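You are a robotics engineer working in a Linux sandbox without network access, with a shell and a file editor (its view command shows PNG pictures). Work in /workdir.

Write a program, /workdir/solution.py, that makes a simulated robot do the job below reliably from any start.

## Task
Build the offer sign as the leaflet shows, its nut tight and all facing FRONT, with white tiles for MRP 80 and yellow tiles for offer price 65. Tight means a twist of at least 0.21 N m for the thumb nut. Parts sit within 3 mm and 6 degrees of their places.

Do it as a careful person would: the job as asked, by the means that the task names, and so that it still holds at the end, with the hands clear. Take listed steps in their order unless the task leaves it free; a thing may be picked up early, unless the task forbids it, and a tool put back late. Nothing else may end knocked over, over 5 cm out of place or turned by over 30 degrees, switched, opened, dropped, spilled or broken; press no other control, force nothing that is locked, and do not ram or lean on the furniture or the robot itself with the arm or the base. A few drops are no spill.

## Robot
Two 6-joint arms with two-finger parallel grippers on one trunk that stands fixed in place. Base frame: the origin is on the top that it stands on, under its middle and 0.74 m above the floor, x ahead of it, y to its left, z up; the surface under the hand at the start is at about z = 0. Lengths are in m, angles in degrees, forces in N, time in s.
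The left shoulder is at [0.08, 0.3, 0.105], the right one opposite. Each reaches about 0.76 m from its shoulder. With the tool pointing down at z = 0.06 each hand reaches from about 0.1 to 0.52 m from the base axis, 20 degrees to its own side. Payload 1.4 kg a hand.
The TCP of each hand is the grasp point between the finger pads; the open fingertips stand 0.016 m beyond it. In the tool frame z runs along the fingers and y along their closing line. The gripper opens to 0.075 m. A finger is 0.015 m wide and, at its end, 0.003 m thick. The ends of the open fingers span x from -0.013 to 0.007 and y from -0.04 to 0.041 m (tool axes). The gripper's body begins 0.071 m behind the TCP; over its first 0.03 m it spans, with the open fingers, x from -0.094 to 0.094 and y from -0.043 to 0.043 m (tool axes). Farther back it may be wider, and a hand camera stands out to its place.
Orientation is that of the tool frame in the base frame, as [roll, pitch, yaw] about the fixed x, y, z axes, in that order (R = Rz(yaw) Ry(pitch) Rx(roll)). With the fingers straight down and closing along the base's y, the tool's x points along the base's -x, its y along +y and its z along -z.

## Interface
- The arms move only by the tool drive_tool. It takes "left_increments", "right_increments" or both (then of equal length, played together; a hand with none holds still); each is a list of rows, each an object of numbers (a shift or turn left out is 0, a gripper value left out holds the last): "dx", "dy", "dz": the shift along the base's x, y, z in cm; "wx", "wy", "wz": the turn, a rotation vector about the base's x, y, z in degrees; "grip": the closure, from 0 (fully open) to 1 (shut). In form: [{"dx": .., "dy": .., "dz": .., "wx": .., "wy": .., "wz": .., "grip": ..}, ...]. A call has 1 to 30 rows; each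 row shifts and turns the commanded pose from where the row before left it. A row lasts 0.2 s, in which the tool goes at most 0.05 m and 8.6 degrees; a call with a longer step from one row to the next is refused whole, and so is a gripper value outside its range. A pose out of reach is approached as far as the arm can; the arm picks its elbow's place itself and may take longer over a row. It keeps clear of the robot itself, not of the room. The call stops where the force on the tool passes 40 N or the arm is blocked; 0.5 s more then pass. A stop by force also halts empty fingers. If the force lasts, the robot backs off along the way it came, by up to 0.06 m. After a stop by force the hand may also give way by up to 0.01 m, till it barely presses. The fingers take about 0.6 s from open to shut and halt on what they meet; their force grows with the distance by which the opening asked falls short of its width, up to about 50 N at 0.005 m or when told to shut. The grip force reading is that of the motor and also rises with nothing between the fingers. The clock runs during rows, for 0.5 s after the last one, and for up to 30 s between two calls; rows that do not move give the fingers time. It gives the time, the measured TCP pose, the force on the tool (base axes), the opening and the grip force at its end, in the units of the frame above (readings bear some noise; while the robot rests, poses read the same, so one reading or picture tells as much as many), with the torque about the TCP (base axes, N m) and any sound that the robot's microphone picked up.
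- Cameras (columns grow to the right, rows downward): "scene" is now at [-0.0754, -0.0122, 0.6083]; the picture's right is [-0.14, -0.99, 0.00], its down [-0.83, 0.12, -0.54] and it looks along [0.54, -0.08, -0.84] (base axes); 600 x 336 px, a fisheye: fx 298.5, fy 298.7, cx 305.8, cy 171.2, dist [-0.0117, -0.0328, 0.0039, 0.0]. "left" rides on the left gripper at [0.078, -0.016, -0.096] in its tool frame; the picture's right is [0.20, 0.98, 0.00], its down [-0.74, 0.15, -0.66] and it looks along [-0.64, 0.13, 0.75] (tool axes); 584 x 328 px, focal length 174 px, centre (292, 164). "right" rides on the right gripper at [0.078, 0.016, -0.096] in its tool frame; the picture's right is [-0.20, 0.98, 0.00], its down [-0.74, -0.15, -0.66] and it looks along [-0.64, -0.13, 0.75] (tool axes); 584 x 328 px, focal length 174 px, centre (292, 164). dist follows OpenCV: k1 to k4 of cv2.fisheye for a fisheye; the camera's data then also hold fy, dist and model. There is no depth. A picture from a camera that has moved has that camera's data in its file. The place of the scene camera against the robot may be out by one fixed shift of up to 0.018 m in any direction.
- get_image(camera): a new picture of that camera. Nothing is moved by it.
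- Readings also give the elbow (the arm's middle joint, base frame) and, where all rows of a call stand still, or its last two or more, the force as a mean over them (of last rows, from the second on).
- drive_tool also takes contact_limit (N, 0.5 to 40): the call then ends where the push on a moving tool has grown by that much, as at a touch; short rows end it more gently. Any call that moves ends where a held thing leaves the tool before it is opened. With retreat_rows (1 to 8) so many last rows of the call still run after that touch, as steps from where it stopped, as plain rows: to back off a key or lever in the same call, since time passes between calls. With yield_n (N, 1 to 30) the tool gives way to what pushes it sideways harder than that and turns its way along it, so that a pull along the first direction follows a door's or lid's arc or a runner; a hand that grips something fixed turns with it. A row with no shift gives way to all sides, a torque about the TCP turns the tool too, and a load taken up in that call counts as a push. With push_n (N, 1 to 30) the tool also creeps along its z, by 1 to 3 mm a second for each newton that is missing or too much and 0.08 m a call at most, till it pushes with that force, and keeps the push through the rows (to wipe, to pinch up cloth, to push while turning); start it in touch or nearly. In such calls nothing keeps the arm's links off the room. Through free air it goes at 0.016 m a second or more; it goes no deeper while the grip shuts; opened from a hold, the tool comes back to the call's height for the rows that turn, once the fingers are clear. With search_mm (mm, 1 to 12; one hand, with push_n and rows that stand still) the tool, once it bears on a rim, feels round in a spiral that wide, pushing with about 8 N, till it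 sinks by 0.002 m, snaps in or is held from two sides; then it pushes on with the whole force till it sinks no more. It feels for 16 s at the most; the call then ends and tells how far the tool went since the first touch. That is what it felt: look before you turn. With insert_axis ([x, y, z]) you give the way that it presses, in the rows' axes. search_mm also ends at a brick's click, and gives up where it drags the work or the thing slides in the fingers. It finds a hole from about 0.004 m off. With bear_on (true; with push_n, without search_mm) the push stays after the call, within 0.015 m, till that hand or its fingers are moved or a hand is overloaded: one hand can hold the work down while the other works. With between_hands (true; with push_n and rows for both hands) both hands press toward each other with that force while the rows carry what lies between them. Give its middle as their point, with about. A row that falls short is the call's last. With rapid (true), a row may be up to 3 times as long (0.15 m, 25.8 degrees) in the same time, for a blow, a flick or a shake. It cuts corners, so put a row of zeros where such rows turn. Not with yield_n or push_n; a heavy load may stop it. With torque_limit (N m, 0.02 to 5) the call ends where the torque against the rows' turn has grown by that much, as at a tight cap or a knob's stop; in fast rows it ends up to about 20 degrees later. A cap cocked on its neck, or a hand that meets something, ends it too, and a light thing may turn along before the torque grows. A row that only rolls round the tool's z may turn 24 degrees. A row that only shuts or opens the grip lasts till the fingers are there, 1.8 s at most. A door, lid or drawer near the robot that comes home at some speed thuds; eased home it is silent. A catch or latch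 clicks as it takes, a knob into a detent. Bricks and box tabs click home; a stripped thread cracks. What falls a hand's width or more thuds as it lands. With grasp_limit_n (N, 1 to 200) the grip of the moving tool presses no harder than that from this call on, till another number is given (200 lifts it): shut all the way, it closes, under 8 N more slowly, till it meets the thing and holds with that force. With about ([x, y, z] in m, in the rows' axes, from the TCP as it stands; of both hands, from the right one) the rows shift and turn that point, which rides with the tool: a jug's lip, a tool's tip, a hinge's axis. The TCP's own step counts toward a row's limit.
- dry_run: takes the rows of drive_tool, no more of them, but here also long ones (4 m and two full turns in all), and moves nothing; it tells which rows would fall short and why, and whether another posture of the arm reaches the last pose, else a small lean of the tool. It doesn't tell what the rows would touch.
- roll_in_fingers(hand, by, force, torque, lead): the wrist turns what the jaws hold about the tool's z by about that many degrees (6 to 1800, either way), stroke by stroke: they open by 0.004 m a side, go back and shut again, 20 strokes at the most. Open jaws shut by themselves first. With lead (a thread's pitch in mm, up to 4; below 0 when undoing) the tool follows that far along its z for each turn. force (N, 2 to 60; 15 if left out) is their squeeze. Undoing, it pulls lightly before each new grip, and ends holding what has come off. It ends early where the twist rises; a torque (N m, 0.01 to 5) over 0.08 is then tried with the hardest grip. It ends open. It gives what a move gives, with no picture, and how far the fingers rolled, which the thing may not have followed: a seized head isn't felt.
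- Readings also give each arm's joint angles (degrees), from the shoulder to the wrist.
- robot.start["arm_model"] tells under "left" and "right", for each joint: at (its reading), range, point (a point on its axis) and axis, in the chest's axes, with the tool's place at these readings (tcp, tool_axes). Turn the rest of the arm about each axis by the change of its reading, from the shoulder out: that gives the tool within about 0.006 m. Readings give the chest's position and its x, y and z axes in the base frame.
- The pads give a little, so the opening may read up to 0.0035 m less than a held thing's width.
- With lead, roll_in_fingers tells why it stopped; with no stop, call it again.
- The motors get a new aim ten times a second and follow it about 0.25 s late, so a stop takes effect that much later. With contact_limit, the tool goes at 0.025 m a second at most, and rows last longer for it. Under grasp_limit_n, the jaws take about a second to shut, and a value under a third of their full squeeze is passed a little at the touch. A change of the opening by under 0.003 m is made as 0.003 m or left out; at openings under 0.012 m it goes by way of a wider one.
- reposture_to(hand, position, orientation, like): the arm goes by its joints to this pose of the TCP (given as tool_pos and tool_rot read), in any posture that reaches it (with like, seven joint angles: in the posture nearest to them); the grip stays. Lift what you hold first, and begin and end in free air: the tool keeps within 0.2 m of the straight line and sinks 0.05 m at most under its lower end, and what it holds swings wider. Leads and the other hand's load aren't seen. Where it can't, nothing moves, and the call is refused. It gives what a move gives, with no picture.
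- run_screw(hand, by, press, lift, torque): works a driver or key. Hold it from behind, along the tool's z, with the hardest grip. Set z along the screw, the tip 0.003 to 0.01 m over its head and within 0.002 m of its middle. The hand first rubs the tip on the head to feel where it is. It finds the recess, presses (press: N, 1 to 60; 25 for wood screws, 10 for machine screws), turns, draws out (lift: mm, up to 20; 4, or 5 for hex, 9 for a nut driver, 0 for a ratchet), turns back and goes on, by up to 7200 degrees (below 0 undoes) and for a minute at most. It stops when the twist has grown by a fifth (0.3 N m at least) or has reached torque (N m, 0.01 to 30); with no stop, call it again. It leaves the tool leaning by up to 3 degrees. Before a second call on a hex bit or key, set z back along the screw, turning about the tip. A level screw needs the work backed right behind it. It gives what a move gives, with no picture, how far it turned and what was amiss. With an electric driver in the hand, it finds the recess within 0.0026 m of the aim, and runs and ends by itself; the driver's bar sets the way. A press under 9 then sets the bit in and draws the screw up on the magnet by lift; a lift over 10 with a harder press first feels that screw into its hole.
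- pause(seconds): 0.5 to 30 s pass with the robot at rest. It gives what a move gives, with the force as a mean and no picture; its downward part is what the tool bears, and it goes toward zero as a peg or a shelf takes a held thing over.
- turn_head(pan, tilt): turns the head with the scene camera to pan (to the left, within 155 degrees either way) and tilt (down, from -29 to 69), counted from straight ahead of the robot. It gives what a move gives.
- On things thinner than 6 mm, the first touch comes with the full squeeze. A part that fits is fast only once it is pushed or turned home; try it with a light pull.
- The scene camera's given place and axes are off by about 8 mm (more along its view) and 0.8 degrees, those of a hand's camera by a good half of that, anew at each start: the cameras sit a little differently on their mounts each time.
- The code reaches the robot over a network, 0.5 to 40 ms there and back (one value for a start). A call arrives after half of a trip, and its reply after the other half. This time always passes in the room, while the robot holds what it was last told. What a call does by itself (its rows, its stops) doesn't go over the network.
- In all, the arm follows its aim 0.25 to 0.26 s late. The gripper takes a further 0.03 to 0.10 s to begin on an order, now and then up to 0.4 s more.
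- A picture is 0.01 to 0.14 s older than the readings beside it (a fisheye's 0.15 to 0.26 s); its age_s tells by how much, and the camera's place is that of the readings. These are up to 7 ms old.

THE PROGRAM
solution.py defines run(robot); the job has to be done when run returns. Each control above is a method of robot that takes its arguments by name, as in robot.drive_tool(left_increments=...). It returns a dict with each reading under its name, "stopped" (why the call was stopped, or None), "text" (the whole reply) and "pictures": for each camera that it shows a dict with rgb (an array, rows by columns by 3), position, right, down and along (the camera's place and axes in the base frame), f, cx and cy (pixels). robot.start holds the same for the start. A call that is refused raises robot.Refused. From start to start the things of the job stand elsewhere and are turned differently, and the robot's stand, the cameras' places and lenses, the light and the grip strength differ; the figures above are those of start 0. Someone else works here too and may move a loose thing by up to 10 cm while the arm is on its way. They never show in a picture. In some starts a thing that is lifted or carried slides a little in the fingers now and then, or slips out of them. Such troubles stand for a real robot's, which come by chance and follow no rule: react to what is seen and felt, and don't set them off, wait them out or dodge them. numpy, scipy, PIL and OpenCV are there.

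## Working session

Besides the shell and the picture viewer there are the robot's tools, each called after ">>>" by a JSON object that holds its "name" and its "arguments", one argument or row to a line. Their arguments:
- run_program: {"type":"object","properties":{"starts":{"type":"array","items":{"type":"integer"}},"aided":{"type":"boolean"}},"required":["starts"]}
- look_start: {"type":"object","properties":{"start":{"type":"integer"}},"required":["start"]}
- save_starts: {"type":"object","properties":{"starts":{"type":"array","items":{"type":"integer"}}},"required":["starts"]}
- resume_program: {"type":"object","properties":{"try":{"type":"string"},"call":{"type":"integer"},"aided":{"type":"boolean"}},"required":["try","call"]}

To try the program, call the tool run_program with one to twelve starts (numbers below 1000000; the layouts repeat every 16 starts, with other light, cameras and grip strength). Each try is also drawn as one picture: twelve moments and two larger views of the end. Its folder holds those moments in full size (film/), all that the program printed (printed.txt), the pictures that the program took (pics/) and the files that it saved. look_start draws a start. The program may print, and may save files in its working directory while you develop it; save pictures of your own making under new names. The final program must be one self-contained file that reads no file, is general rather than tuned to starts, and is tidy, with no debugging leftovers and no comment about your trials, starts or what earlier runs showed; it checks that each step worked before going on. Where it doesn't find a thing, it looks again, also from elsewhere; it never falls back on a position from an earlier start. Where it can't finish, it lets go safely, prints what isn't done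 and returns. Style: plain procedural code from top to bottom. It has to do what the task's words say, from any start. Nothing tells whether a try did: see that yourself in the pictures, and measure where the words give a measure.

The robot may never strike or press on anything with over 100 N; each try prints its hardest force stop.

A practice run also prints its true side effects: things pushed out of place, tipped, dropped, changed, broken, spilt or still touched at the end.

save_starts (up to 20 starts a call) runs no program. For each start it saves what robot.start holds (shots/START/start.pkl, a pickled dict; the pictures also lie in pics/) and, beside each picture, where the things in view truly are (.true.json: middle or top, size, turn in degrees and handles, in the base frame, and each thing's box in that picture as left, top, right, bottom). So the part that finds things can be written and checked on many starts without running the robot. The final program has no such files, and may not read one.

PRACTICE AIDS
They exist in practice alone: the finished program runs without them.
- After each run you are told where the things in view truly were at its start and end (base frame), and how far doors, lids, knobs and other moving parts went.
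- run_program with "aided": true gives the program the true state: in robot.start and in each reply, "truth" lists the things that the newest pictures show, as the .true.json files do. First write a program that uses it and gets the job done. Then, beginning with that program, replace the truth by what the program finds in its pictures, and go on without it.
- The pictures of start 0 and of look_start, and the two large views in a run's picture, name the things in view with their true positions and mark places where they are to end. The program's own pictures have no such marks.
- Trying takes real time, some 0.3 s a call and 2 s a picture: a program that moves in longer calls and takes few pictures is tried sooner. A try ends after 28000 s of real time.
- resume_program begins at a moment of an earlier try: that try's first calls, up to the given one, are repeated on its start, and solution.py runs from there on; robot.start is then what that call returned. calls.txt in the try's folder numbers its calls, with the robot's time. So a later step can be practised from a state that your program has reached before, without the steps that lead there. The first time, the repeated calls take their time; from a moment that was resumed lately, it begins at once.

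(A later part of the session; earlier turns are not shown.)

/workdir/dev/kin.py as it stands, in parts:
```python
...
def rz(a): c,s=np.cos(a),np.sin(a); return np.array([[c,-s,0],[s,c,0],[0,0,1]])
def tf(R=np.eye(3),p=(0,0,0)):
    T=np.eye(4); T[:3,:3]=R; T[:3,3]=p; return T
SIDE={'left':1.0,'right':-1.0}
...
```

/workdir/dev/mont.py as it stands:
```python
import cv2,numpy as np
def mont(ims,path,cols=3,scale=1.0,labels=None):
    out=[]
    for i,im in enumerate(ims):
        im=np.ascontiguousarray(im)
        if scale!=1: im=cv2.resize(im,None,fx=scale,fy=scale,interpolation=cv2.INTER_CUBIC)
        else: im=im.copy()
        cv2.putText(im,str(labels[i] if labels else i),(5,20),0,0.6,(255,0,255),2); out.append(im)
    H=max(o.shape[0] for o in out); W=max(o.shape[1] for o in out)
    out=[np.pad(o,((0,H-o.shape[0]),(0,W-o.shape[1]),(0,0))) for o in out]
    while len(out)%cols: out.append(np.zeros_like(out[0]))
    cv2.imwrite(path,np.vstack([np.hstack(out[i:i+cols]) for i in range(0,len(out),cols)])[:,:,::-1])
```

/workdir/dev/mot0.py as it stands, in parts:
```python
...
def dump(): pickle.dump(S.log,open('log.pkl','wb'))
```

View /workdir/v/a.png

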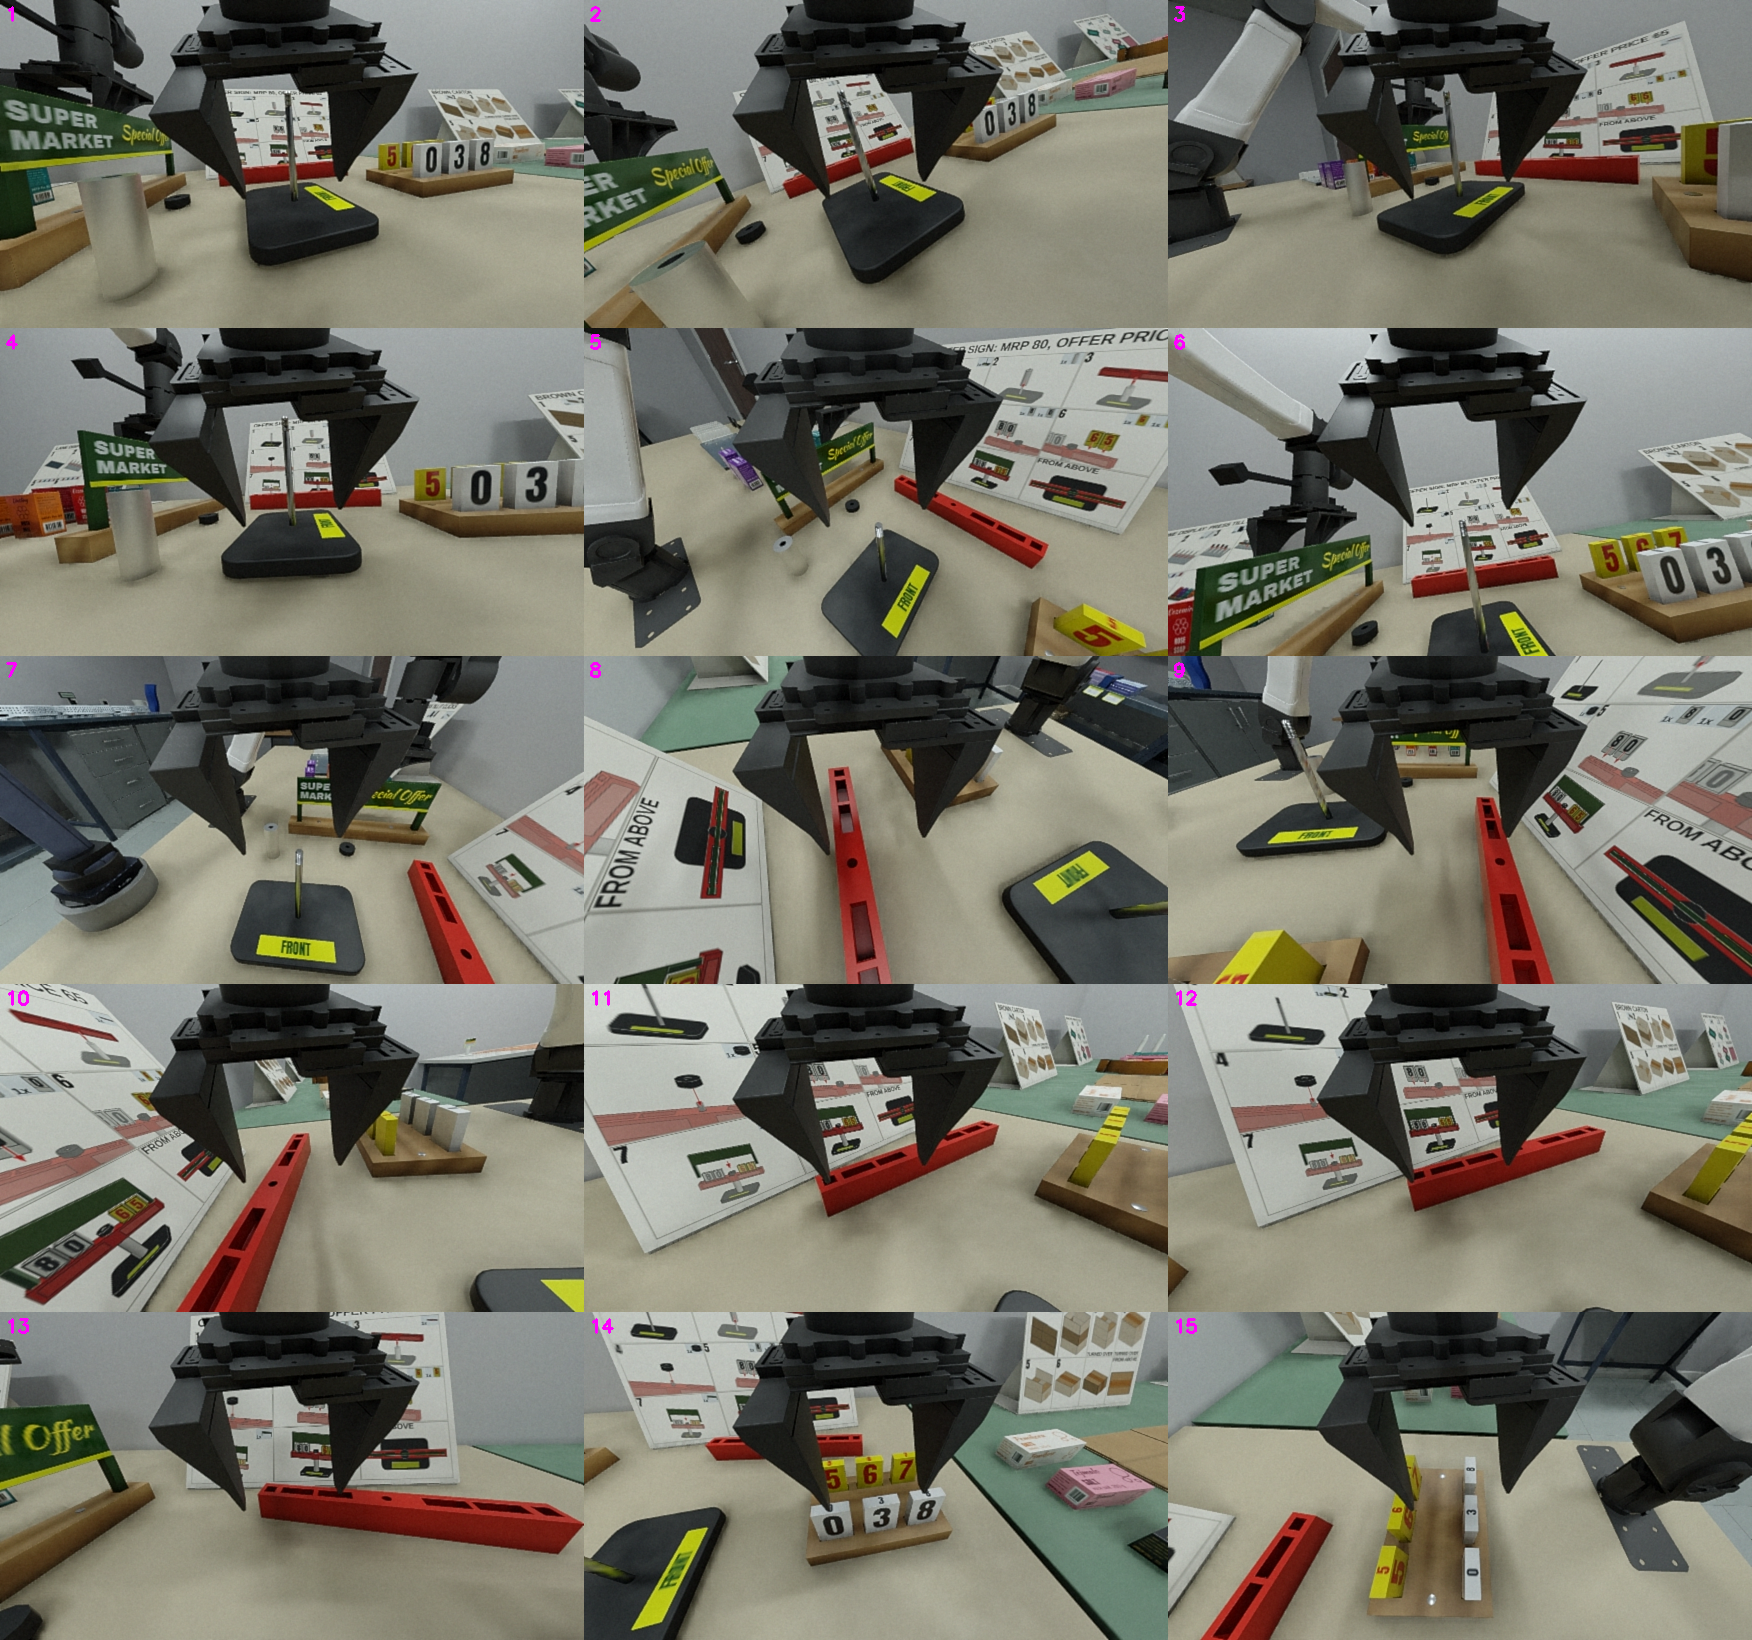

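View /workdir/v/b.png

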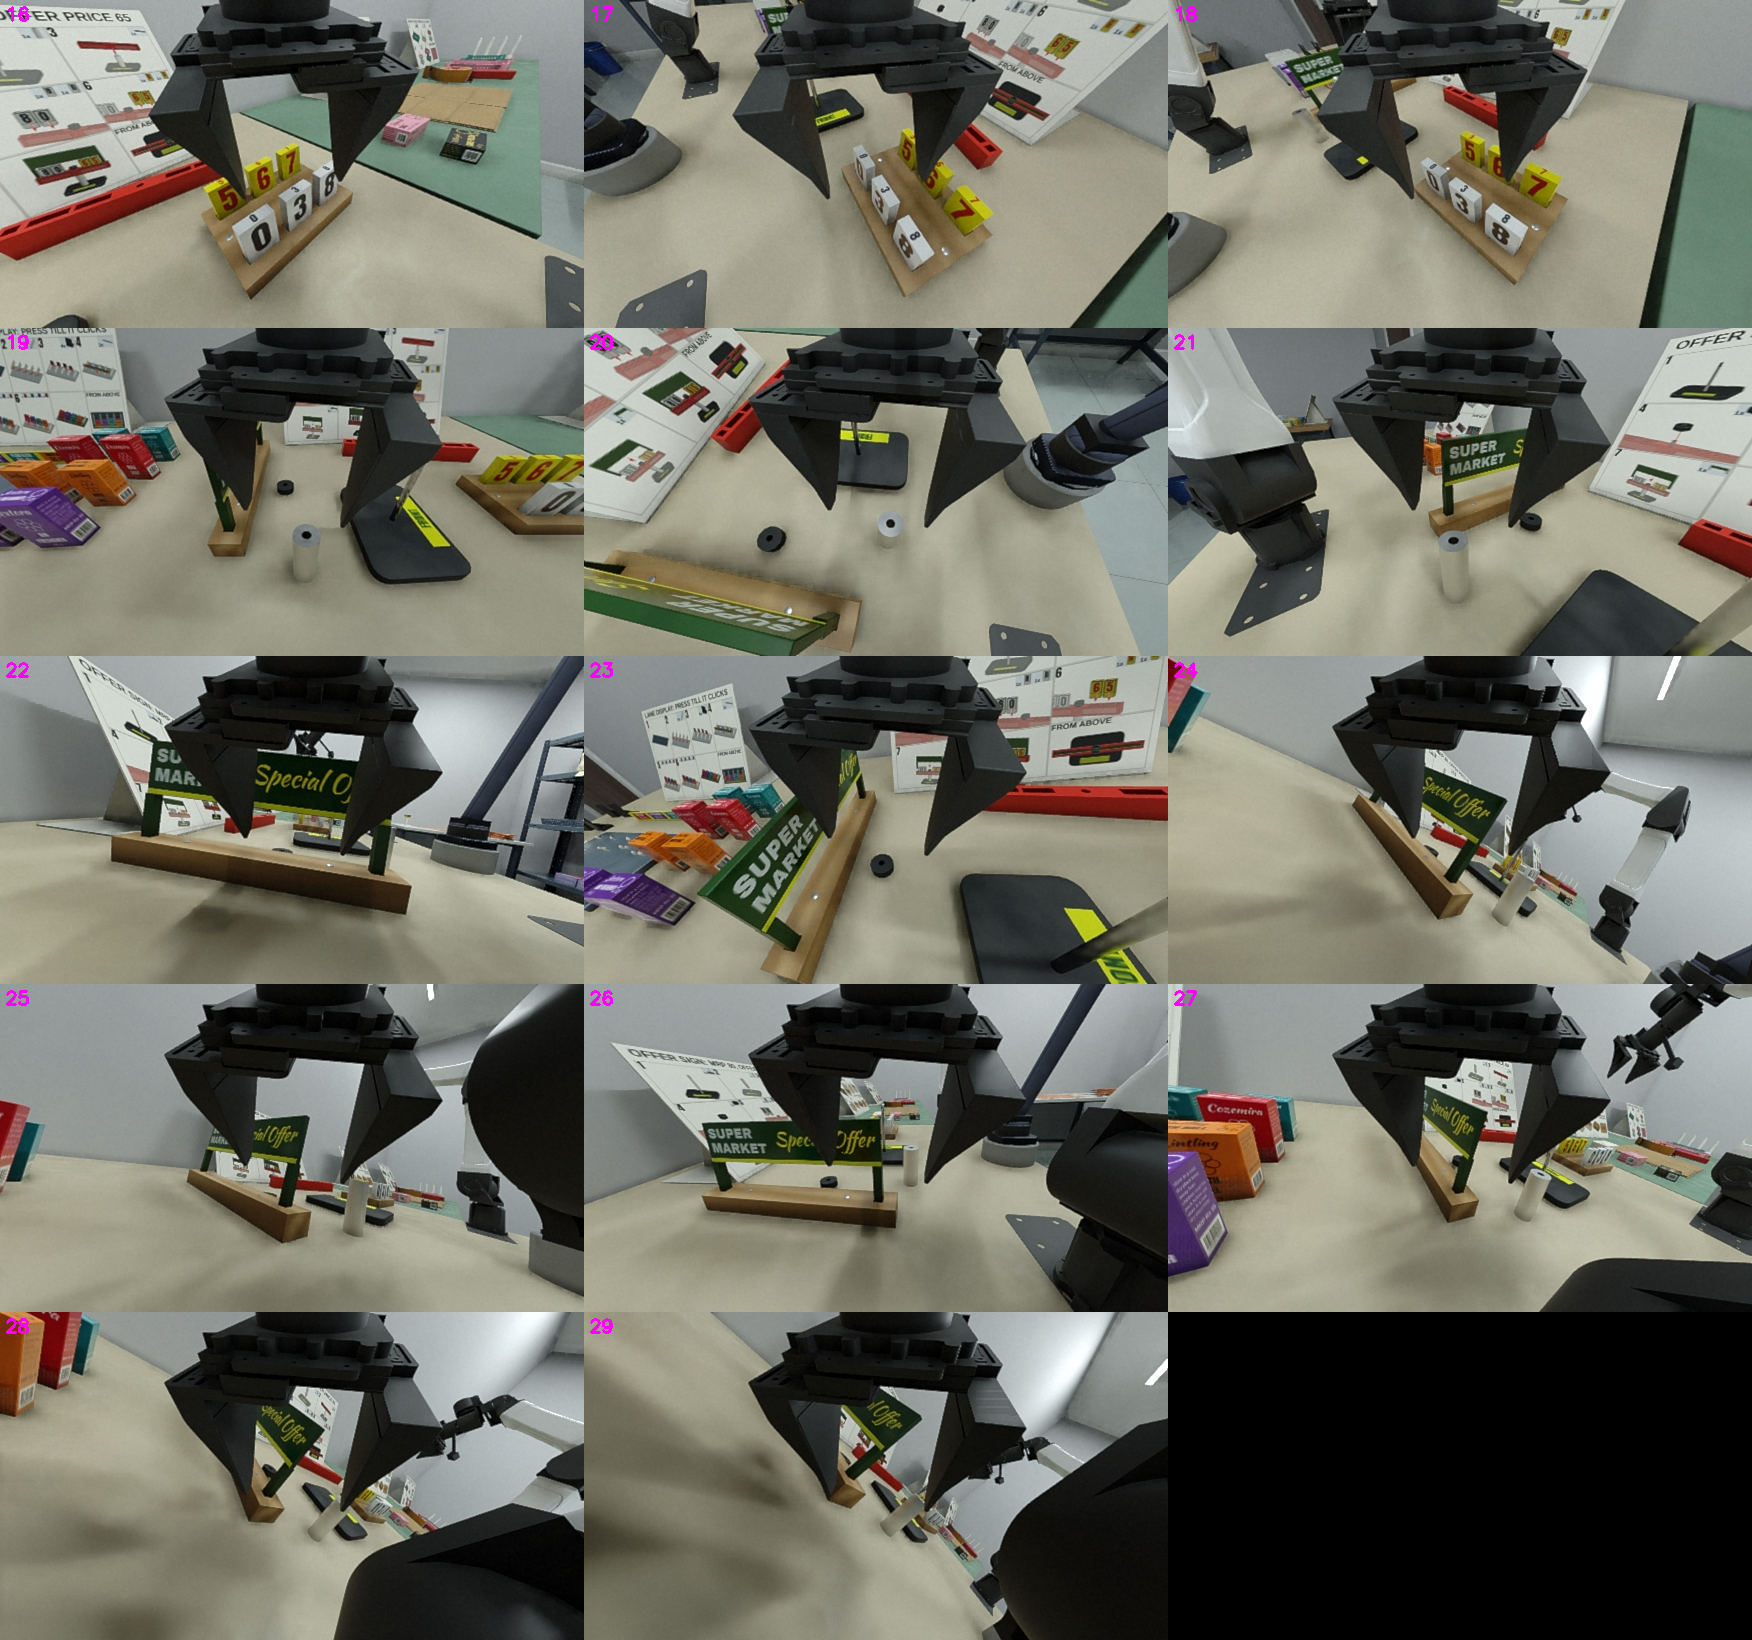

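```bash
cd /workdir; python3 -c "
import sys; sys.path.insert(0,'dev')
from mont import *
import pickle
L=pickle.load(open('runs/005_start8/log.pkl','rb'))
def c(i,x,y,w=140,h=110): return L[i]['pic']['rgb'][::-1,::-1][y:y+h,x:x+w]
mont([c(8,200,100),c(8,200,218),c(4,220,80),c(20,160,170),c(21,250,180),c(15,180,200)],'v/a.png',scale=4)
"
```

```text
(no output)
```

View /workdir/v/a.png

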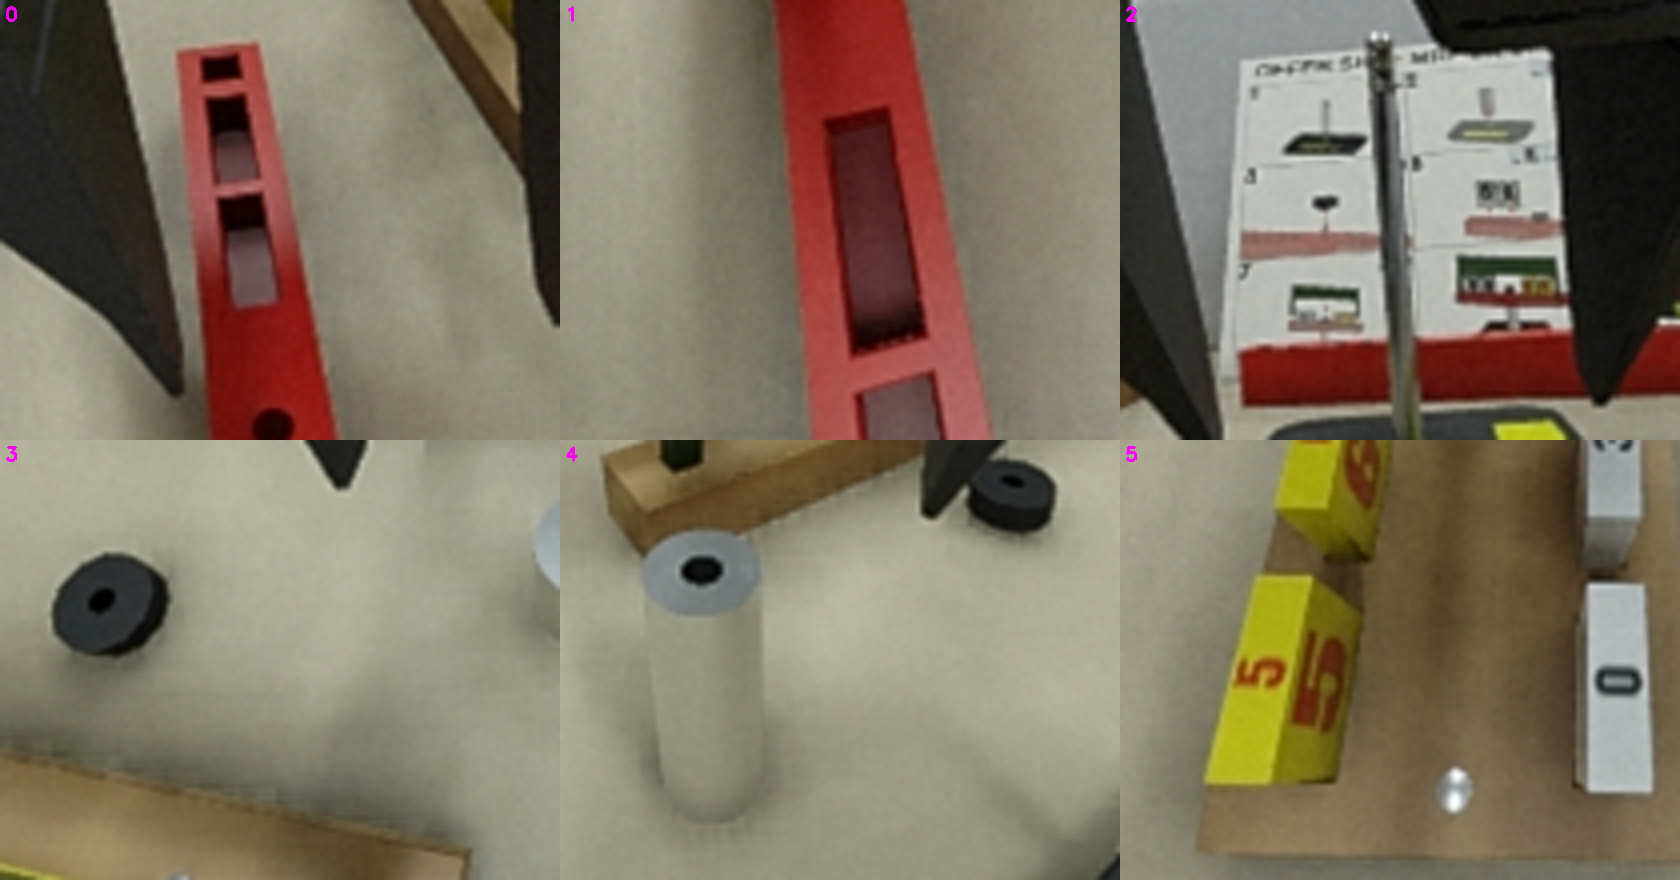

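```bash
cd /workdir; cat > dev/geo.py <<'EOF'
import numpy as np, cv2
from kin import *
RED,YELLOW,GREEN,WOOD,DARK,PALE,HOLE,METAL=range(8)
X,Y,Z=np.eye(3)

def line(a,b,na,nb,ma,mb,step=0.005,n=None):
    """Samples of a straight edge: point, tangent, the two faces' normals and materials."""
    a,b=np.array(a,float),np.array(b,float); L=np.linalg.norm(b-a); n=n or max(2,int(round(L/step)))
    t=(np.arange(n)+1.0)/(n+1)
    return [np.r_[a+(b-a)*s,(b-a)/L,na,nb,ma,mb] for s in t]
def loop(pts,z,na,side,ma,mb,ns,step=0.005):
    e=[]
    for i,(a,b) in enumerate(zip(pts,np.roll(pts,-1,0))):
        d=np.r_[b-a,0]/np.linalg.norm(b-a)
        e+=line(np.r_[a,z],np.r_[b,z],na,np.cross(d,na) if side else na,ma,mb,step,ns and ns[i%len(ns)])
    return e
def rect(cx,cy,w,h): return np.array([[-1,-1],[1,-1],[1,1],[-1,1]])*[w/2,h/2]+[cx,cy]
def block(cx,cy,w,h,z0,z1,m,ns,bottom=True,top=True):
    r=rect(cx,cy,w,h); e=loop(r,z1,Z,True,m,m,ns[:2]) if top else []
    if bottom: e+=loop(r[::-1],z0,-Z,True,m,m,ns[:2])
    for i,(na,nb) in enumerate(((-X,-Y),(-Y,X),(X,Y),(Y,-X))): e+=line(np.r_[r[i],z0],np.r_[r[i],z1],na,nb,m,m,n=ns[2])
    return e
def ring(cx,cy,r,z,up,out,ma,mb,n,a0=0,a1=2*np.pi):
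    e=[]
    for a in a0+(np.arange(n)+0.5)/n*(a1-a0):
        u=np.array([np.cos(a),np.sin(a),0]); e.append(np.r_[[cx,cy,z]+r*u,np.cross(up*Z,out*u),up*Z,out*u,ma,mb])
    return e
def box(cx,cy,w,h,z0,z1): return [cx-w/2,cy-h/2,z0,cx+w/2,cy+h/2,z1]
def part(edges,boxes=(),rods=()): return dict(edges=np.array(edges),boxes=np.array(boxes).reshape(-1,6),rods=list(rods))

G=dict(foot_h=0.012,foot_r=0.018,lab_w=0.09,lab_h=0.026,lab_y=-0.036,rod_r=0.004,foot_w=0.16,foot_d=0.11,
 slot1=0.043,slot2=0.086,slot_w=0.0375,slot_d=0.0135,leg_x=0.125,end_w=0.0155,end_d=0.0135,hole_r=0.0047,rail_w=0.276,rail_d=0.028,rail_h=0.034,
 board_z=0.06,stripe=0.007,leg_w=0.014,leg_d=0.012,head_w=0.264,head_h=0.13,rack_w=0.17,rack_d=0.11,rack_h=0.022,rack_x=0.,stand_w=0.30,stand_d=0.044,stand_h=0.024,stand_y=0.,
 bore_r=0.0047,col_r=0.013,nut_r=0.016,nut_hole=0.004,nut_h=0.016,tile_w=0.036,tile_d=0.012,tile_h=0.062)
def build(G):
    g=type('g',(),G); M={}
    e=[]; w,d,r=g.foot_w/2-g.foot_r,g.foot_d/2-g.foot_r,g.foot_r
    for up,z in((1,g.foot_h),(-1,0)):
        for k,(sx,sy) in enumerate(((1,1),(-1,1),(-1,-1),(1,-1))):
            e+=ring(sx*w,sy*d,r,z,up,1,DARK,DARK,4,k*np.pi/2,(k+1)*np.pi/2)
        for u,half,far,n in((X,d,w,10),(-X,d,w,10),(Y,w,d,16),(-Y,w,d,16)):
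            t=np.cross(up*Z,u); c=u*(far+r)+z*Z; e+=line(c-t*half,c+t*half,up*Z,u,DARK,DARK,n=n)
    e+=loop(rect(0,g.lab_y,g.lab_w,g.lab_h),g.foot_h,Z,False,YELLOW,DARK,(14,6))
    M['foot']=part(e,[box(0,0,2*w,g.foot_d,0,g.foot_h),box(0,0,g.foot_w,2*d,0,g.foot_h)],[(g.rod_r,g.foot_h,0.136,METAL,20)])
    e=block(0,0,g.rail_w,g.rail_d,0,g.rail_h,RED,(40,5,5))
    for s in(-1,1):
        for x,w,d,ns in((g.slot1,g.slot_w,g.slot_d,(6,3)),(g.slot2,g.slot_w,g.slot_d,(6,3)),(g.leg_x,g.end_w,g.end_d,(3,3))):
            e+=loop(rect(s*x,0,w,d)[::-1],g.rail_h,Z,True,RED,HOLE,ns)
    e+=ring(0,0,g.hole_r,g.rail_h,1,-1,RED,HOLE,10)
    M['rail']=part(e,[box(0,0,g.rail_w,g.rail_d,0,g.rail_h)])
    zs=g.board_z+g.stripe
    e=block(0,0,g.head_w,0.012,zs,g.head_h,GREEN,(40,2,9),bottom=False)
    for s in(-1,1):
        a=np.array([s*g.head_w/2,s*0.006,0]); b=a*[-1,1,1]
        e+=line(a+zs*Z,b+zs*Z,s*Y,s*Y,GREEN,YELLOW,n=30) if False else line(b+zs*Z,a+zs*Z,s*Y,s*Y,YELLOW,GREEN,n=30)
        e+=line(a*[.88,1,1]+g.board_z*Z,b*[.88,1,1]+g.board_z*Z,s*Y,-Z,YELLOW,GREEN,n=30)
        e+=block(s*g.leg_x,0,g.leg_w,g.leg_d,0,g.board_z,GREEN,(3,3,10),top=False)
    M['header']=part(e,[box(0,0,g.head_w,0.012,g.board_z,g.head_h)]+[box(s*g.leg_x,0,g.leg_w,g.leg_d,0,g.board_z) for s in(-1,1)])
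    M['stand']=part(block(0,g.stand_y,g.stand_w,g.stand_d,0,g.stand_h,WOOD,(30,6,4)),[box(0,g.stand_y,g.stand_w,g.stand_d,0,g.stand_h)])
    M['rack']=part(block(0,g.rack_x,g.rack_w,g.rack_d,0,g.rack_h,WOOD,(20,14,4)),[box(0,g.rack_x,g.rack_w,g.rack_d,0,g.rack_h)])
    for n,m in(('white',PALE),('yellow',YELLOW)):
        M[n]=part(block(0,0,g.tile_w,g.tile_d,0,g.tile_h,m,(7,3,12)),[box(0,0,g.tile_w,g.tile_d,0,g.tile_h)])
    M['column']=part(ring(0,0,g.col_r,0.07,1,1,PALE,METAL,24)+ring(0,0,g.bore_r,0.07,1,-1,PALE,HOLE,14)+ring(0,0,g.col_r,0,-1,1,METAL,METAL,20),[],[(g.col_r,0,0.07,METAL,12)])
    M['nut']=part(ring(0,0,g.nut_r,g.nut_h,1,1,DARK,DARK,24)+ring(0,0,g.nut_hole,g.nut_h,1,-1,DARK,HOLE,10)+ring(0,0,g.nut_r,0,-1,1,DARK,DARK,24),[],[(g.nut_r,0,g.nut_h,DARK,3)])
    return M

def inv(T): return tf(T[:3,:3].T,-T[:3,:3].T@T[:3,3])
def apply(T,P): return P@T[:3,:3].T+T[:3,3]
def cam_pose(pic):
    u,_,v=np.linalg.svd(np.c_[pic['right'],pic['down'],pic['along']]); return tf(u@v,pic['position'])
def project(pic,P):
    if 'dist' in pic:
        r=np.hypot(P[...,0],P[...,1])+1e-12; a=np.arctan2(r,P[...,2]); k=pic['dist']
        s=a*(1+k[0]*a**2+k[1]*a**4+k[2]*a**6+k[3]*a**8)/r
    else: s=1/np.maximum(P[...,2],1e-3)
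    return np.stack([pic['f']*s*P[...,0]+pic['cx']-0.5,pic.get('fy',pic['f'])*s*P[...,1]+pic['cy']-0.5],-1)
def rays(pic,uv):
    x=(uv[...,0]+0.5-pic['cx'])/pic['f']; y=(uv[...,1]+0.5-pic['cy'])/pic.get('fy',pic['f'])
    if 'dist' not in pic: return np.stack([x,y,np.ones_like(x)],-1)
    d=np.hypot(x,y)+1e-12; a=d.copy(); k=pic['dist']
    for _ in range(8): a=d/(1+k[0]*a**2+k[1]*a**4+k[2]*a**6+k[3]*a**8)
    return np.stack([np.sin(a)*x/d,np.sin(a)*y/d,np.cos(a)],-1)
def samples(m,eye):
    """Edge samples of a model that face the eye (model frame): point, tangent, material on the left and right."""
    e=m['edges']; v=eye-e[:,:3]; v/=np.linalg.norm(v,axis=1)[:,None]
    ca=(e[:,6:9]*v).sum(1); cb=(e[:,9:12]*v).sum(1)
    a=ca>0.02; b=cb>0.02; rim=e[:,13]==HOLE
    keep=np.where(rim,ca>0.15,(a|b)&~(a&b&(np.minimum(ca,cb)<0.1)))
    flip=~a
    out=np.c_[e[:,:3],e[:,3:6]*np.where(flip,-1,1)[:,None],np.where(flip,e[:,13],e[:,12]),np.where(a&b|rim,e[:,13],-1),np.arange(len(e))]
    out=[out[keep]]; k=len(e)
    for r,z0,z1,mat,n in m['rods']:
        d=np.hypot(eye[0],eye[1])
        for s in(-1,1):
            if d>1.2*r:
                t=np.arctan2(eye[1],eye[0])+s*np.arccos(r/d); z=z0+(z1-z0)*(np.arange(n)+1)/(n+1); o=np.ones(n)
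                out.append(np.c_[o*r*np.cos(t),o*r*np.sin(t),z,0*o,0*o,s*o,mat*o,-o,k+np.arange(n)])
            k+=n
    return np.vstack(out)
def hidden(m,eye,P,grow=0.0):
    """Which of the points (model frame) the model hides from the eye."""
    d=P-eye; L=np.linalg.norm(d,axis=1); d=d/L[:,None]; d[np.abs(d)<1e-9]=1e-9; hid=np.zeros(len(P),bool)
    for b in m['boxes']:
        t0=(b[:3]-grow-eye)/d; t1=(b[3:]+grow-eye)/d
        lo=np.minimum(t0,t1).max(1); hi=np.maximum(t0,t1).min(1); hid|=(lo<hi)&(lo<L)&(hi>0)
    for r,z0,z1,_,_ in m['rods']:
        a=(d[:,:2]**2).sum(1); t=-(d[:,:2]@eye[:2])/a; disc=t*t-(eye[:2]@eye[:2]-(r+grow)**2)/a; s=np.sqrt(np.maximum(disc,0))
        t0=(z0-grow-eye[2])/d[:,2]; t1=(z1+grow-eye[2])/d[:,2]
        lo=np.maximum(t-s,np.minimum(t0,t1)); hi=np.minimum(t+s,np.maximum(t0,t1)); hid|=(disc>0)&(lo<hi)&(lo<L)&(hi>0)
    return hid
def ramp(x,a,b): return np.clip((x-a)/(b-a),0,1)
def materials(pic):
    """Per-pixel likeness to each material, with colours taken relative to the table top."""
    im=pic['rgb'].astype(np.float32); C=cam_pose(pic)
    v,u=np.mgrid[2:im.shape[0]:5,2:im.shape[1]:5]; d=rays(pic,np.stack([u,v],-1).astype(float))@C[:3,:3].T
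    p=C[:3,3]+d*(-C[2,3]/np.minimum(d[...,2],-1e-3))[...,None]; c=im[v,u]
    top=c.max(-1); ok=(p[...,0]>0)&(p[...,0]<0.55)&(np.abs(p[...,1])<0.42)&(top>80)&(c.min(-1)>0.68*top)
    table=np.median(c[ok],0) if ok.sum()>30 else np.array([165,160,140.])
    s=cv2.GaussianBlur(im,(0,0),0.6)/table; r,g,b=s[...,0],s[...,1],s[...,2]; top=s.max(-1); t=top+0.06
    m=np.zeros(im.shape[:2]+(8,),np.float32)
    m[...,RED]=ramp((r-g)/t,0.22,0.42)*ramp((g-b)/t,0.17,0.08)
    m[...,YELLOW]=ramp((np.minimum(r,g)-b)/t,0.35,0.55)*ramp((r-g)/t,0.2,0.1)*ramp(top,0.25,0.4)
    m[...,GREEN]=ramp((g-np.maximum(r,b))/t,0.08,0.22)*ramp(top,0.85,0.6)
    m[...,WOOD]=ramp((r-b)/t,0.12,0.25)*ramp((r-g)/t,0.05,0.12)*ramp((r-g)/t,0.45,0.35)*ramp((g-b)/t,0.03,0.08)
    m[...,DARK]=ramp(top,0.72,0.48)*ramp((np.maximum(r,g)-b)/t,0.2,0.08)
    m[...,PALE]=ramp((b-np.maximum(r,g))/t,-0.02,0.08)*ramp(top,0.45,0.7)
    m[...,HOLE]=1; m[...,METAL]=1
    pic['im']=im; pic['mat']=m; pic['table']=table
def look_up(img,uv):
    uv=uv.astype(np.float32)
    return cv2.remap(img,uv[...,0],uv[...,1],cv2.INTER_LINEAR,borderMode=cv2.BORDER_REPLICATE)
def visible(pic,C,items,only=None):
    """Rows of visible edge samples: item, point (model frame), pixel, unit normal away from the left face, materials, id."""
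    rows=[]; W=inv(C); H,Wd=pic['rgb'].shape[:2]
    for i,(m,T) in enumerate(items):
        if only is not None and i not in only: continue
        s=samples(m,apply(inv(T),C[:3,3])); P=apply(T,s[:,:3]); Pc=apply(W,P); uv=project(pic,Pc)
        t=project(pic,apply(W@T,s[:,:3]+1e-4*s[:,3:6]))-uv; L=np.linalg.norm(t,axis=1)+1e-12
        ok=(Pc[:,2]>0.02)&(uv>3).all(1)&(uv<[Wd-4,H-4]).all(1)&(L*np.linalg.norm(Pc,axis=1)>0.3e-4*pic['f'])
        for j,(m2,T2) in enumerate(items):
            if ok.any():
                V=inv(T2); k=np.flatnonzero(ok)
                ok[k]=~hidden(m2,apply(V,C[:3,3]),apply(V,P[k]),-0.0004 if j==i else 0.001)
        if 'mask' in pic: ok&=pic['mask'][np.clip(uv[:,1].astype(int),0,H-1),np.clip(uv[:,0].astype(int),0,Wd-1)]==0
        n=np.c_[-t[:,1],t[:,0]]/L[:,None]
        rows.append(np.c_[np.full(len(s),i),s[:,:3],uv,n,s[:,6:9]][ok])
    return np.vstack(rows)
def profiles(pic,rows,reach):
    """Edge strength along each sample's normal, in half pixels, where the colours on its sides fit."""
    k=int(2*reach)+5; s=np.arange(-k,k+1)*0.5; uv,n=rows[:,4:6],rows[:,6:8]; t=n[:,::-1]*[1,-1]
    at=uv[:,None]+s[None,:,None]*n[:,None]
    c=sum(look_up(pic['im'],at+d*t[:,None]) for d in(-1,0,1))/3
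    m=np.concatenate([look_up(pic['mat'][...,:4],at),look_up(pic['mat'][...,4:],at)],-1)
    d=c[:,6:-4]-c[:,4:-6]; g=np.linalg.norm(d,axis=2); i=np.arange(len(rows))
    a,b=rows[:,8].astype(int),rows[:,9].astype(int); ma,mb=m[i,:,a],m[i,:,b]
    inner=np.maximum(ma[:,1:-9],ma[:,2:-8]); 
    outer=np.where((b<0)[:,None],np.where((a==METAL)[:,None],1,1-0.85*np.minimum(ma[:,9:-1],ma[:,8:-2])),np.maximum(mb[:,9:-1],mb[:,8:-2]))
    outer=np.where((b==HOLE)[:,None],d[...,0]<0,outer)
    return s[5:-5],g,inner*outer*g/(g+14)
def match(pic,rows,sigma):
    """Offset to the best edge along each normal, and how sure it is."""
    s,g,score=profiles(pic,rows,max(2.0,2.5*np.max(sigma)))
    peak=np.zeros(g.shape,bool); peak[:,1:-1]=(g[:,1:-1]>=g[:,:-2])&(g[:,1:-1]>g[:,2:])
    near=cv2.dilate(g.astype(np.float32),np.ones((1,9),np.uint8))
    w=score*peak*(g/(near+1e-6))**2*np.exp(-0.5*(s/np.reshape(sigma,(-1,1)))**2); k=np.clip(w.argmax(1),1,len(s)-2); i=np.arange(len(k))
    a,b,c=g[i,k-1],g[i,k],g[i,k+1]
    return s[k]+0.25*np.clip((a-c)/np.minimum(a-2*b+c,-1e-6),-1,1),(score*peak)[i,k]*(w[i,k]>0.01)
def twist(x): return tf(Rot.from_rotvec(x[3:]).as_matrix(),x[:3])
def pixel_jac(pic,Pc):
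    uv=project(pic,Pc); return np.stack([(project(pic,Pc+1e-6*e)-uv)/1e-6 for e in np.eye(3)],-1)
EOF
cat > dev/cal.py <<'EOF'
from geo import *
from mont import mont
import pickle
def world(truth,M,G):
    it={}
    for t in truth:
        n=t['name']; c=np.array(t['centre'],float); R=rz(np.radians(t['yaw'])); h=t['size'][2]
        key={'sign foot':'foot','price rail':'rail','sign column':'column','thumb nut':'nut','header board':'header'}.get(n)
        if key: it[key]=(key,tf(R,c-[0,0,h/2]))
        if key=='header': it['stand']=('stand',tf(R,[c[0],0.025+0.05*np.round((c[1]-0.025)/0.05),0]))
        if 'tile' in n:
            k=['zero','three','eight','five','six','seven'].index(n.split()[0])
            o=c+[0.035-0.07*(k//3),0.05*(k%3-1),0]; it['rack']=('rack',tf(R,[o[0],o[1],0]))
            for k in range(6): it['t%d'%k]=('white' if k<3 else 'yellow',tf(R,[o[0]-0.035+0.07*(k//3),o[1]-0.05*(k%3-1),0.006]))
    return it
def draw(pic,C,items,scale=2,res=None):
    im=cv2.resize(pic['rgb'],None,fx=scale,fy=scale,interpolation=cv2.INTER_CUBIC); rows=visible(pic,C,items)
    d,w=match(pic,rows,1.5)
    for r,dd,ww in zip(rows,d,w):
        p=(r[4:6]+0.5)*scale-0.5
        cv2.circle(im,(int(p[0]*16),int(p[1]*16)),16,(0,255,255) if ww>0.2 and abs(dd)<0.7 else (255,0,255) if ww>0.2 else (0,0,255),-1,cv2.LINE_AA,4)
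    return im
def coarse(pic,C,items,spread=0.1):
    rows=visible(pic,C,items); rows=rows[(rows[:,8]<HOLE)&(rows[:,8]!=rows[:,9])&(rows[:,9]!=HOLE)]
    Pc=np.array([apply(inv(C)@items[int(r[0])][1],r[1:4]) for r in rows]); best=np.zeros(6); rng=np.random.default_rng(0)
    a=rows[:,8].astype(int); H,W=pic['rgb'].shape[:2]; free=(pic['mask']==0)[...,None] if 'mask' in pic else 1
    for sig,sp in((5,1),(3,0.35),(2,0.15)):
        m=cv2.GaussianBlur(pic['mat'][...,:6],(0,0),sig); gy,gx=np.gradient(m,axis=(0,1)); gx*=free; gy*=free
        x=best+rng.normal(size=(1500,6))*sp*[.005,.005,.005,spread/2,spread/2,spread/3]; x[0]=best
        Q=np.einsum('kij,knj->kni',Rot.from_rotvec(x[:,3:]).inv().as_matrix(),Pc[None]-x[:,None,:3]); uv=project(pic,Q)
        u=np.clip(uv[...,0].round().astype(int),0,W-1); v=np.clip(uv[...,1].round().astype(int),0,H-1)
        sc=-(gx[v,u,a]*rows[:,6]+gy[v,u,a]*rows[:,7]).sum(1); best=x[sc.argmax()]
    return C@twist(best)
def refine(pic,C,items,sigmas=(5,4,3,2,2,1.5,1.5,1,1)):
    for sg in sigmas:
        rows=visible(pic,C,items); d,w=match(pic,rows,sg)
        Ts=np.array([inv(C)@T for m,T in items])[rows[:,0].astype(int)]; Pc=np.einsum('nij,nj->ni',Ts[:,:3,:3],rows[:,1:4])+Ts[:,:3,3]
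        g=np.einsum('ni,nij->nj',rows[:,6:8],pixel_jac(pic,Pc)); J=-np.c_[g,np.cross(Pc,g)]; x=np.zeros(6)
        for k in range(4):
            ww=w/(1+((d-J@x)/(0.5*sg))**2); A=J.T@(J*ww[:,None])+np.diag([1e4]*3+[1e3]*3); x=np.linalg.solve(A,J.T@(ww*d))
        C=C@twist(x)
    r=d-J@x; ok=(w>0.2)&(abs(r)<1)
    return C,ok.sum(),len(rows),np.std(r[ok]),np.linalg.inv(A)*0.1
def static_mask(pics):
    a=np.array([p['rgb'].max(2) for p in pics]); m=(np.percentile(a,75,axis=0)<95).astype(np.uint8)
    n,lab=cv2.connectedComponents(m); m=(lab==lab[310,292]).astype(np.uint8)
    return cv2.dilate(m,np.ones((5,5),np.uint8))
EOF
cat > dev/c1.py <<'EOF'
from cal import *
import json
L=pickle.load(open('../runs/005_start8/log.pkl','rb')); M=build(G)
truth=json.load(open('../shots/8/pics/000_scene.true.json'))['things']
masks={h:static_mask([l['pic'] for l in L if l['cam']==h]) for h in SIDE}
ims=[]
for i,l in enumerate(L):
    tr={t['name']:t for t in truth}; tr.update({t['name']:t for t in l['truth']})
    if i>12: tr['price rail']=dict(tr['price rail'],centre=[0.492,-0.11,0.017],yaw=82)
    it=world(tr.values(),M,G); items=[(M[k],T) for k,T in it.values()]; pic=l['pic']; materials(pic)
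    if l['cam'] in masks: pic['mask']=masks[l['cam']]
    C0=cam_pose(pic); C=coarse(pic,C0,items); C,n,N,sd,cov=refine(pic,C,items)
    print(i,n,N,round(sd,2),np.round((C[:3,3]-C0[:3,3])*1e3,1),np.round(Rot.from_matrix(C[:3,:3]@C0[:3,:3].T).as_rotvec(degrees=True),1),tr['price rail']['centre'])
    l['C']=C; l['it']=it; ims.append(draw(pic,C,items,1.5))
pickle.dump(L,open('L8.pkl','wb'))
mont([ims[i] for i in(1,7,8,15,20,26)],'../v/a.png',2)
EOF
cd dev; time python3 c1.py
```

```text
0 771 1202 0.43 [ -3.6  -8.  -11. ] [-0.4  0.8 -0.4] [0.465, -0.017, 0.017]
1 391 771 0.44 [-3.5  2.7 -4.6] [-0.2 -1.8 -1.4] [0.465, -0.017, 0.017]
2 375 781 0.5 [-3.2  2.  -4.4] [-0.7 -1.6 -1.7] [0.465, -0.017, 0.017]
3 334 547 0.54 [-6.  -5.2 -5.4] [ 0.1 -0.5 -1.6] [0.465, -0.017, 0.017]
4 386 656 0.48 [-5.2 -1.2 -3.8] [-0.2 -1.3 -1.3] [0.465, -0.017, 0.017]
5 512 774 0.43 [-6.1  2.1  5.6] [-1.4 -0.6 -2. ] [0.465, -0.017, 0.017]
6 573 870 0.46 [-4.7  1.7 -2.4] [ 0.4 -1.  -1.2] [0.465, -0.017, 0.017]
7 458 665 0.47 [-3.9 -5.7  6.6] [-1.3  0.  -1.8] [0.465, -0.017, 0.017]
8 227 324 0.39 [5.5 1.6 0.8] [-2.3  0.4 -2.2] [0.492, -0.11, 0.017]
9 358 553 0.48 [-7.7 -2.7  7.7] [-1.2  0.  -2.1] [0.492, -0.11, 0.017]
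10 292 446 0.4 [4.5 3.2 4.1] [-0.5 -1.4 -2.2] [0.492, -0.11, 0.017]
11 235 335 0.36 [0.4 4.9 3.4] [-0.3 -0.7 -2.1] [0.492, -0.11, 0.017]
12 226 303 0.36 [0.8 4.9 4. ] [-0.3 -0.3 -2.3] [0.492, -0.11, 0.017]
13 263 362 0.32 [-5.4  2.9  3.4] [-0.3 -0.6 -2.4] [0.492, -0.11, 0.017]
14 336 522 0.47 [-2.3  4.6  4.1] [-1.  -0.9 -2. ] [0.492, -0.11, 0.017]
15 218 297 0.38 [4.7 2.  5.3] [-1.3  0.4 -2. ] [0.492, -0.11, 0.017]
16 326 481 0.35 [0.1 3.7 4.4] [-0.5 -0.6 -2. ] [0.492, -0.11, 0.017]
17 314 466 0.37 [-5.5  1.1  8.9] [-1.1 -0.3 -2.1] [0.492, -0.11, 0.017]
18 448 642 0.35 [-5.2  0.8  8.4] [-0.8 -0.2 -1.8] [0.492, -0.11, 0.017]
19 409 715 0.44 [11.2 10.4 -1.3] [ 5.2  0.4 -2.8] [0.492, -0.11, 0.017]
20 252 464 0.49 [18.3 -4.1 10.1] [ 5.2 -1.4 -3.6] [0.492, -0.11, 0.017]
21 224 368 0.44 [ 3.8  7.  -2.6] [ 4.6  0.5 -3.3] [0.492, -0.11, 0.017]
22 178 412 0.42 [13.7  1.6  7.6] [ 2.8  2.1 -3.5] [0.492, -0.11, 0.017]
23 262 508 0.39 [6.5 9.6 2.4] [ 4.4  1.5 -3.6] [0.492, -0.11, 0.017]
24 300 571 0.48 [5.7 2.4 6. ] [ 1.4  2.2 -3.5] [0.492, -0.11, 0.017]
25 333 613 0.49 [ 4.2 -8.6 -2.7] [ 0.2  2.2 -2.4] [0.492, -0.11, 0.017]
26 284 562 0.42 [ 7.  -0.2  6.4] [ 2.4  3.  -2.5] [0.492, -0.11, 0.017]
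27 429 779 0.43 [1.9 4.2 6.2] [ 3.4  2.9 -1.6] [0.492, -0.11, 0.017]
28 346 649 0.54 [5.4 2.9 5.9] [ 1.3  2.3 -3.3] [0.492, -0.11, 0.017]
29 227 490 0.47 [5.7 2.  7.5] [ 0.6  1.8 -3.8] [0.492, -0.11, 0.017]
real	0m10.100s
user	0m9.079s
sys	0m1.147s
```

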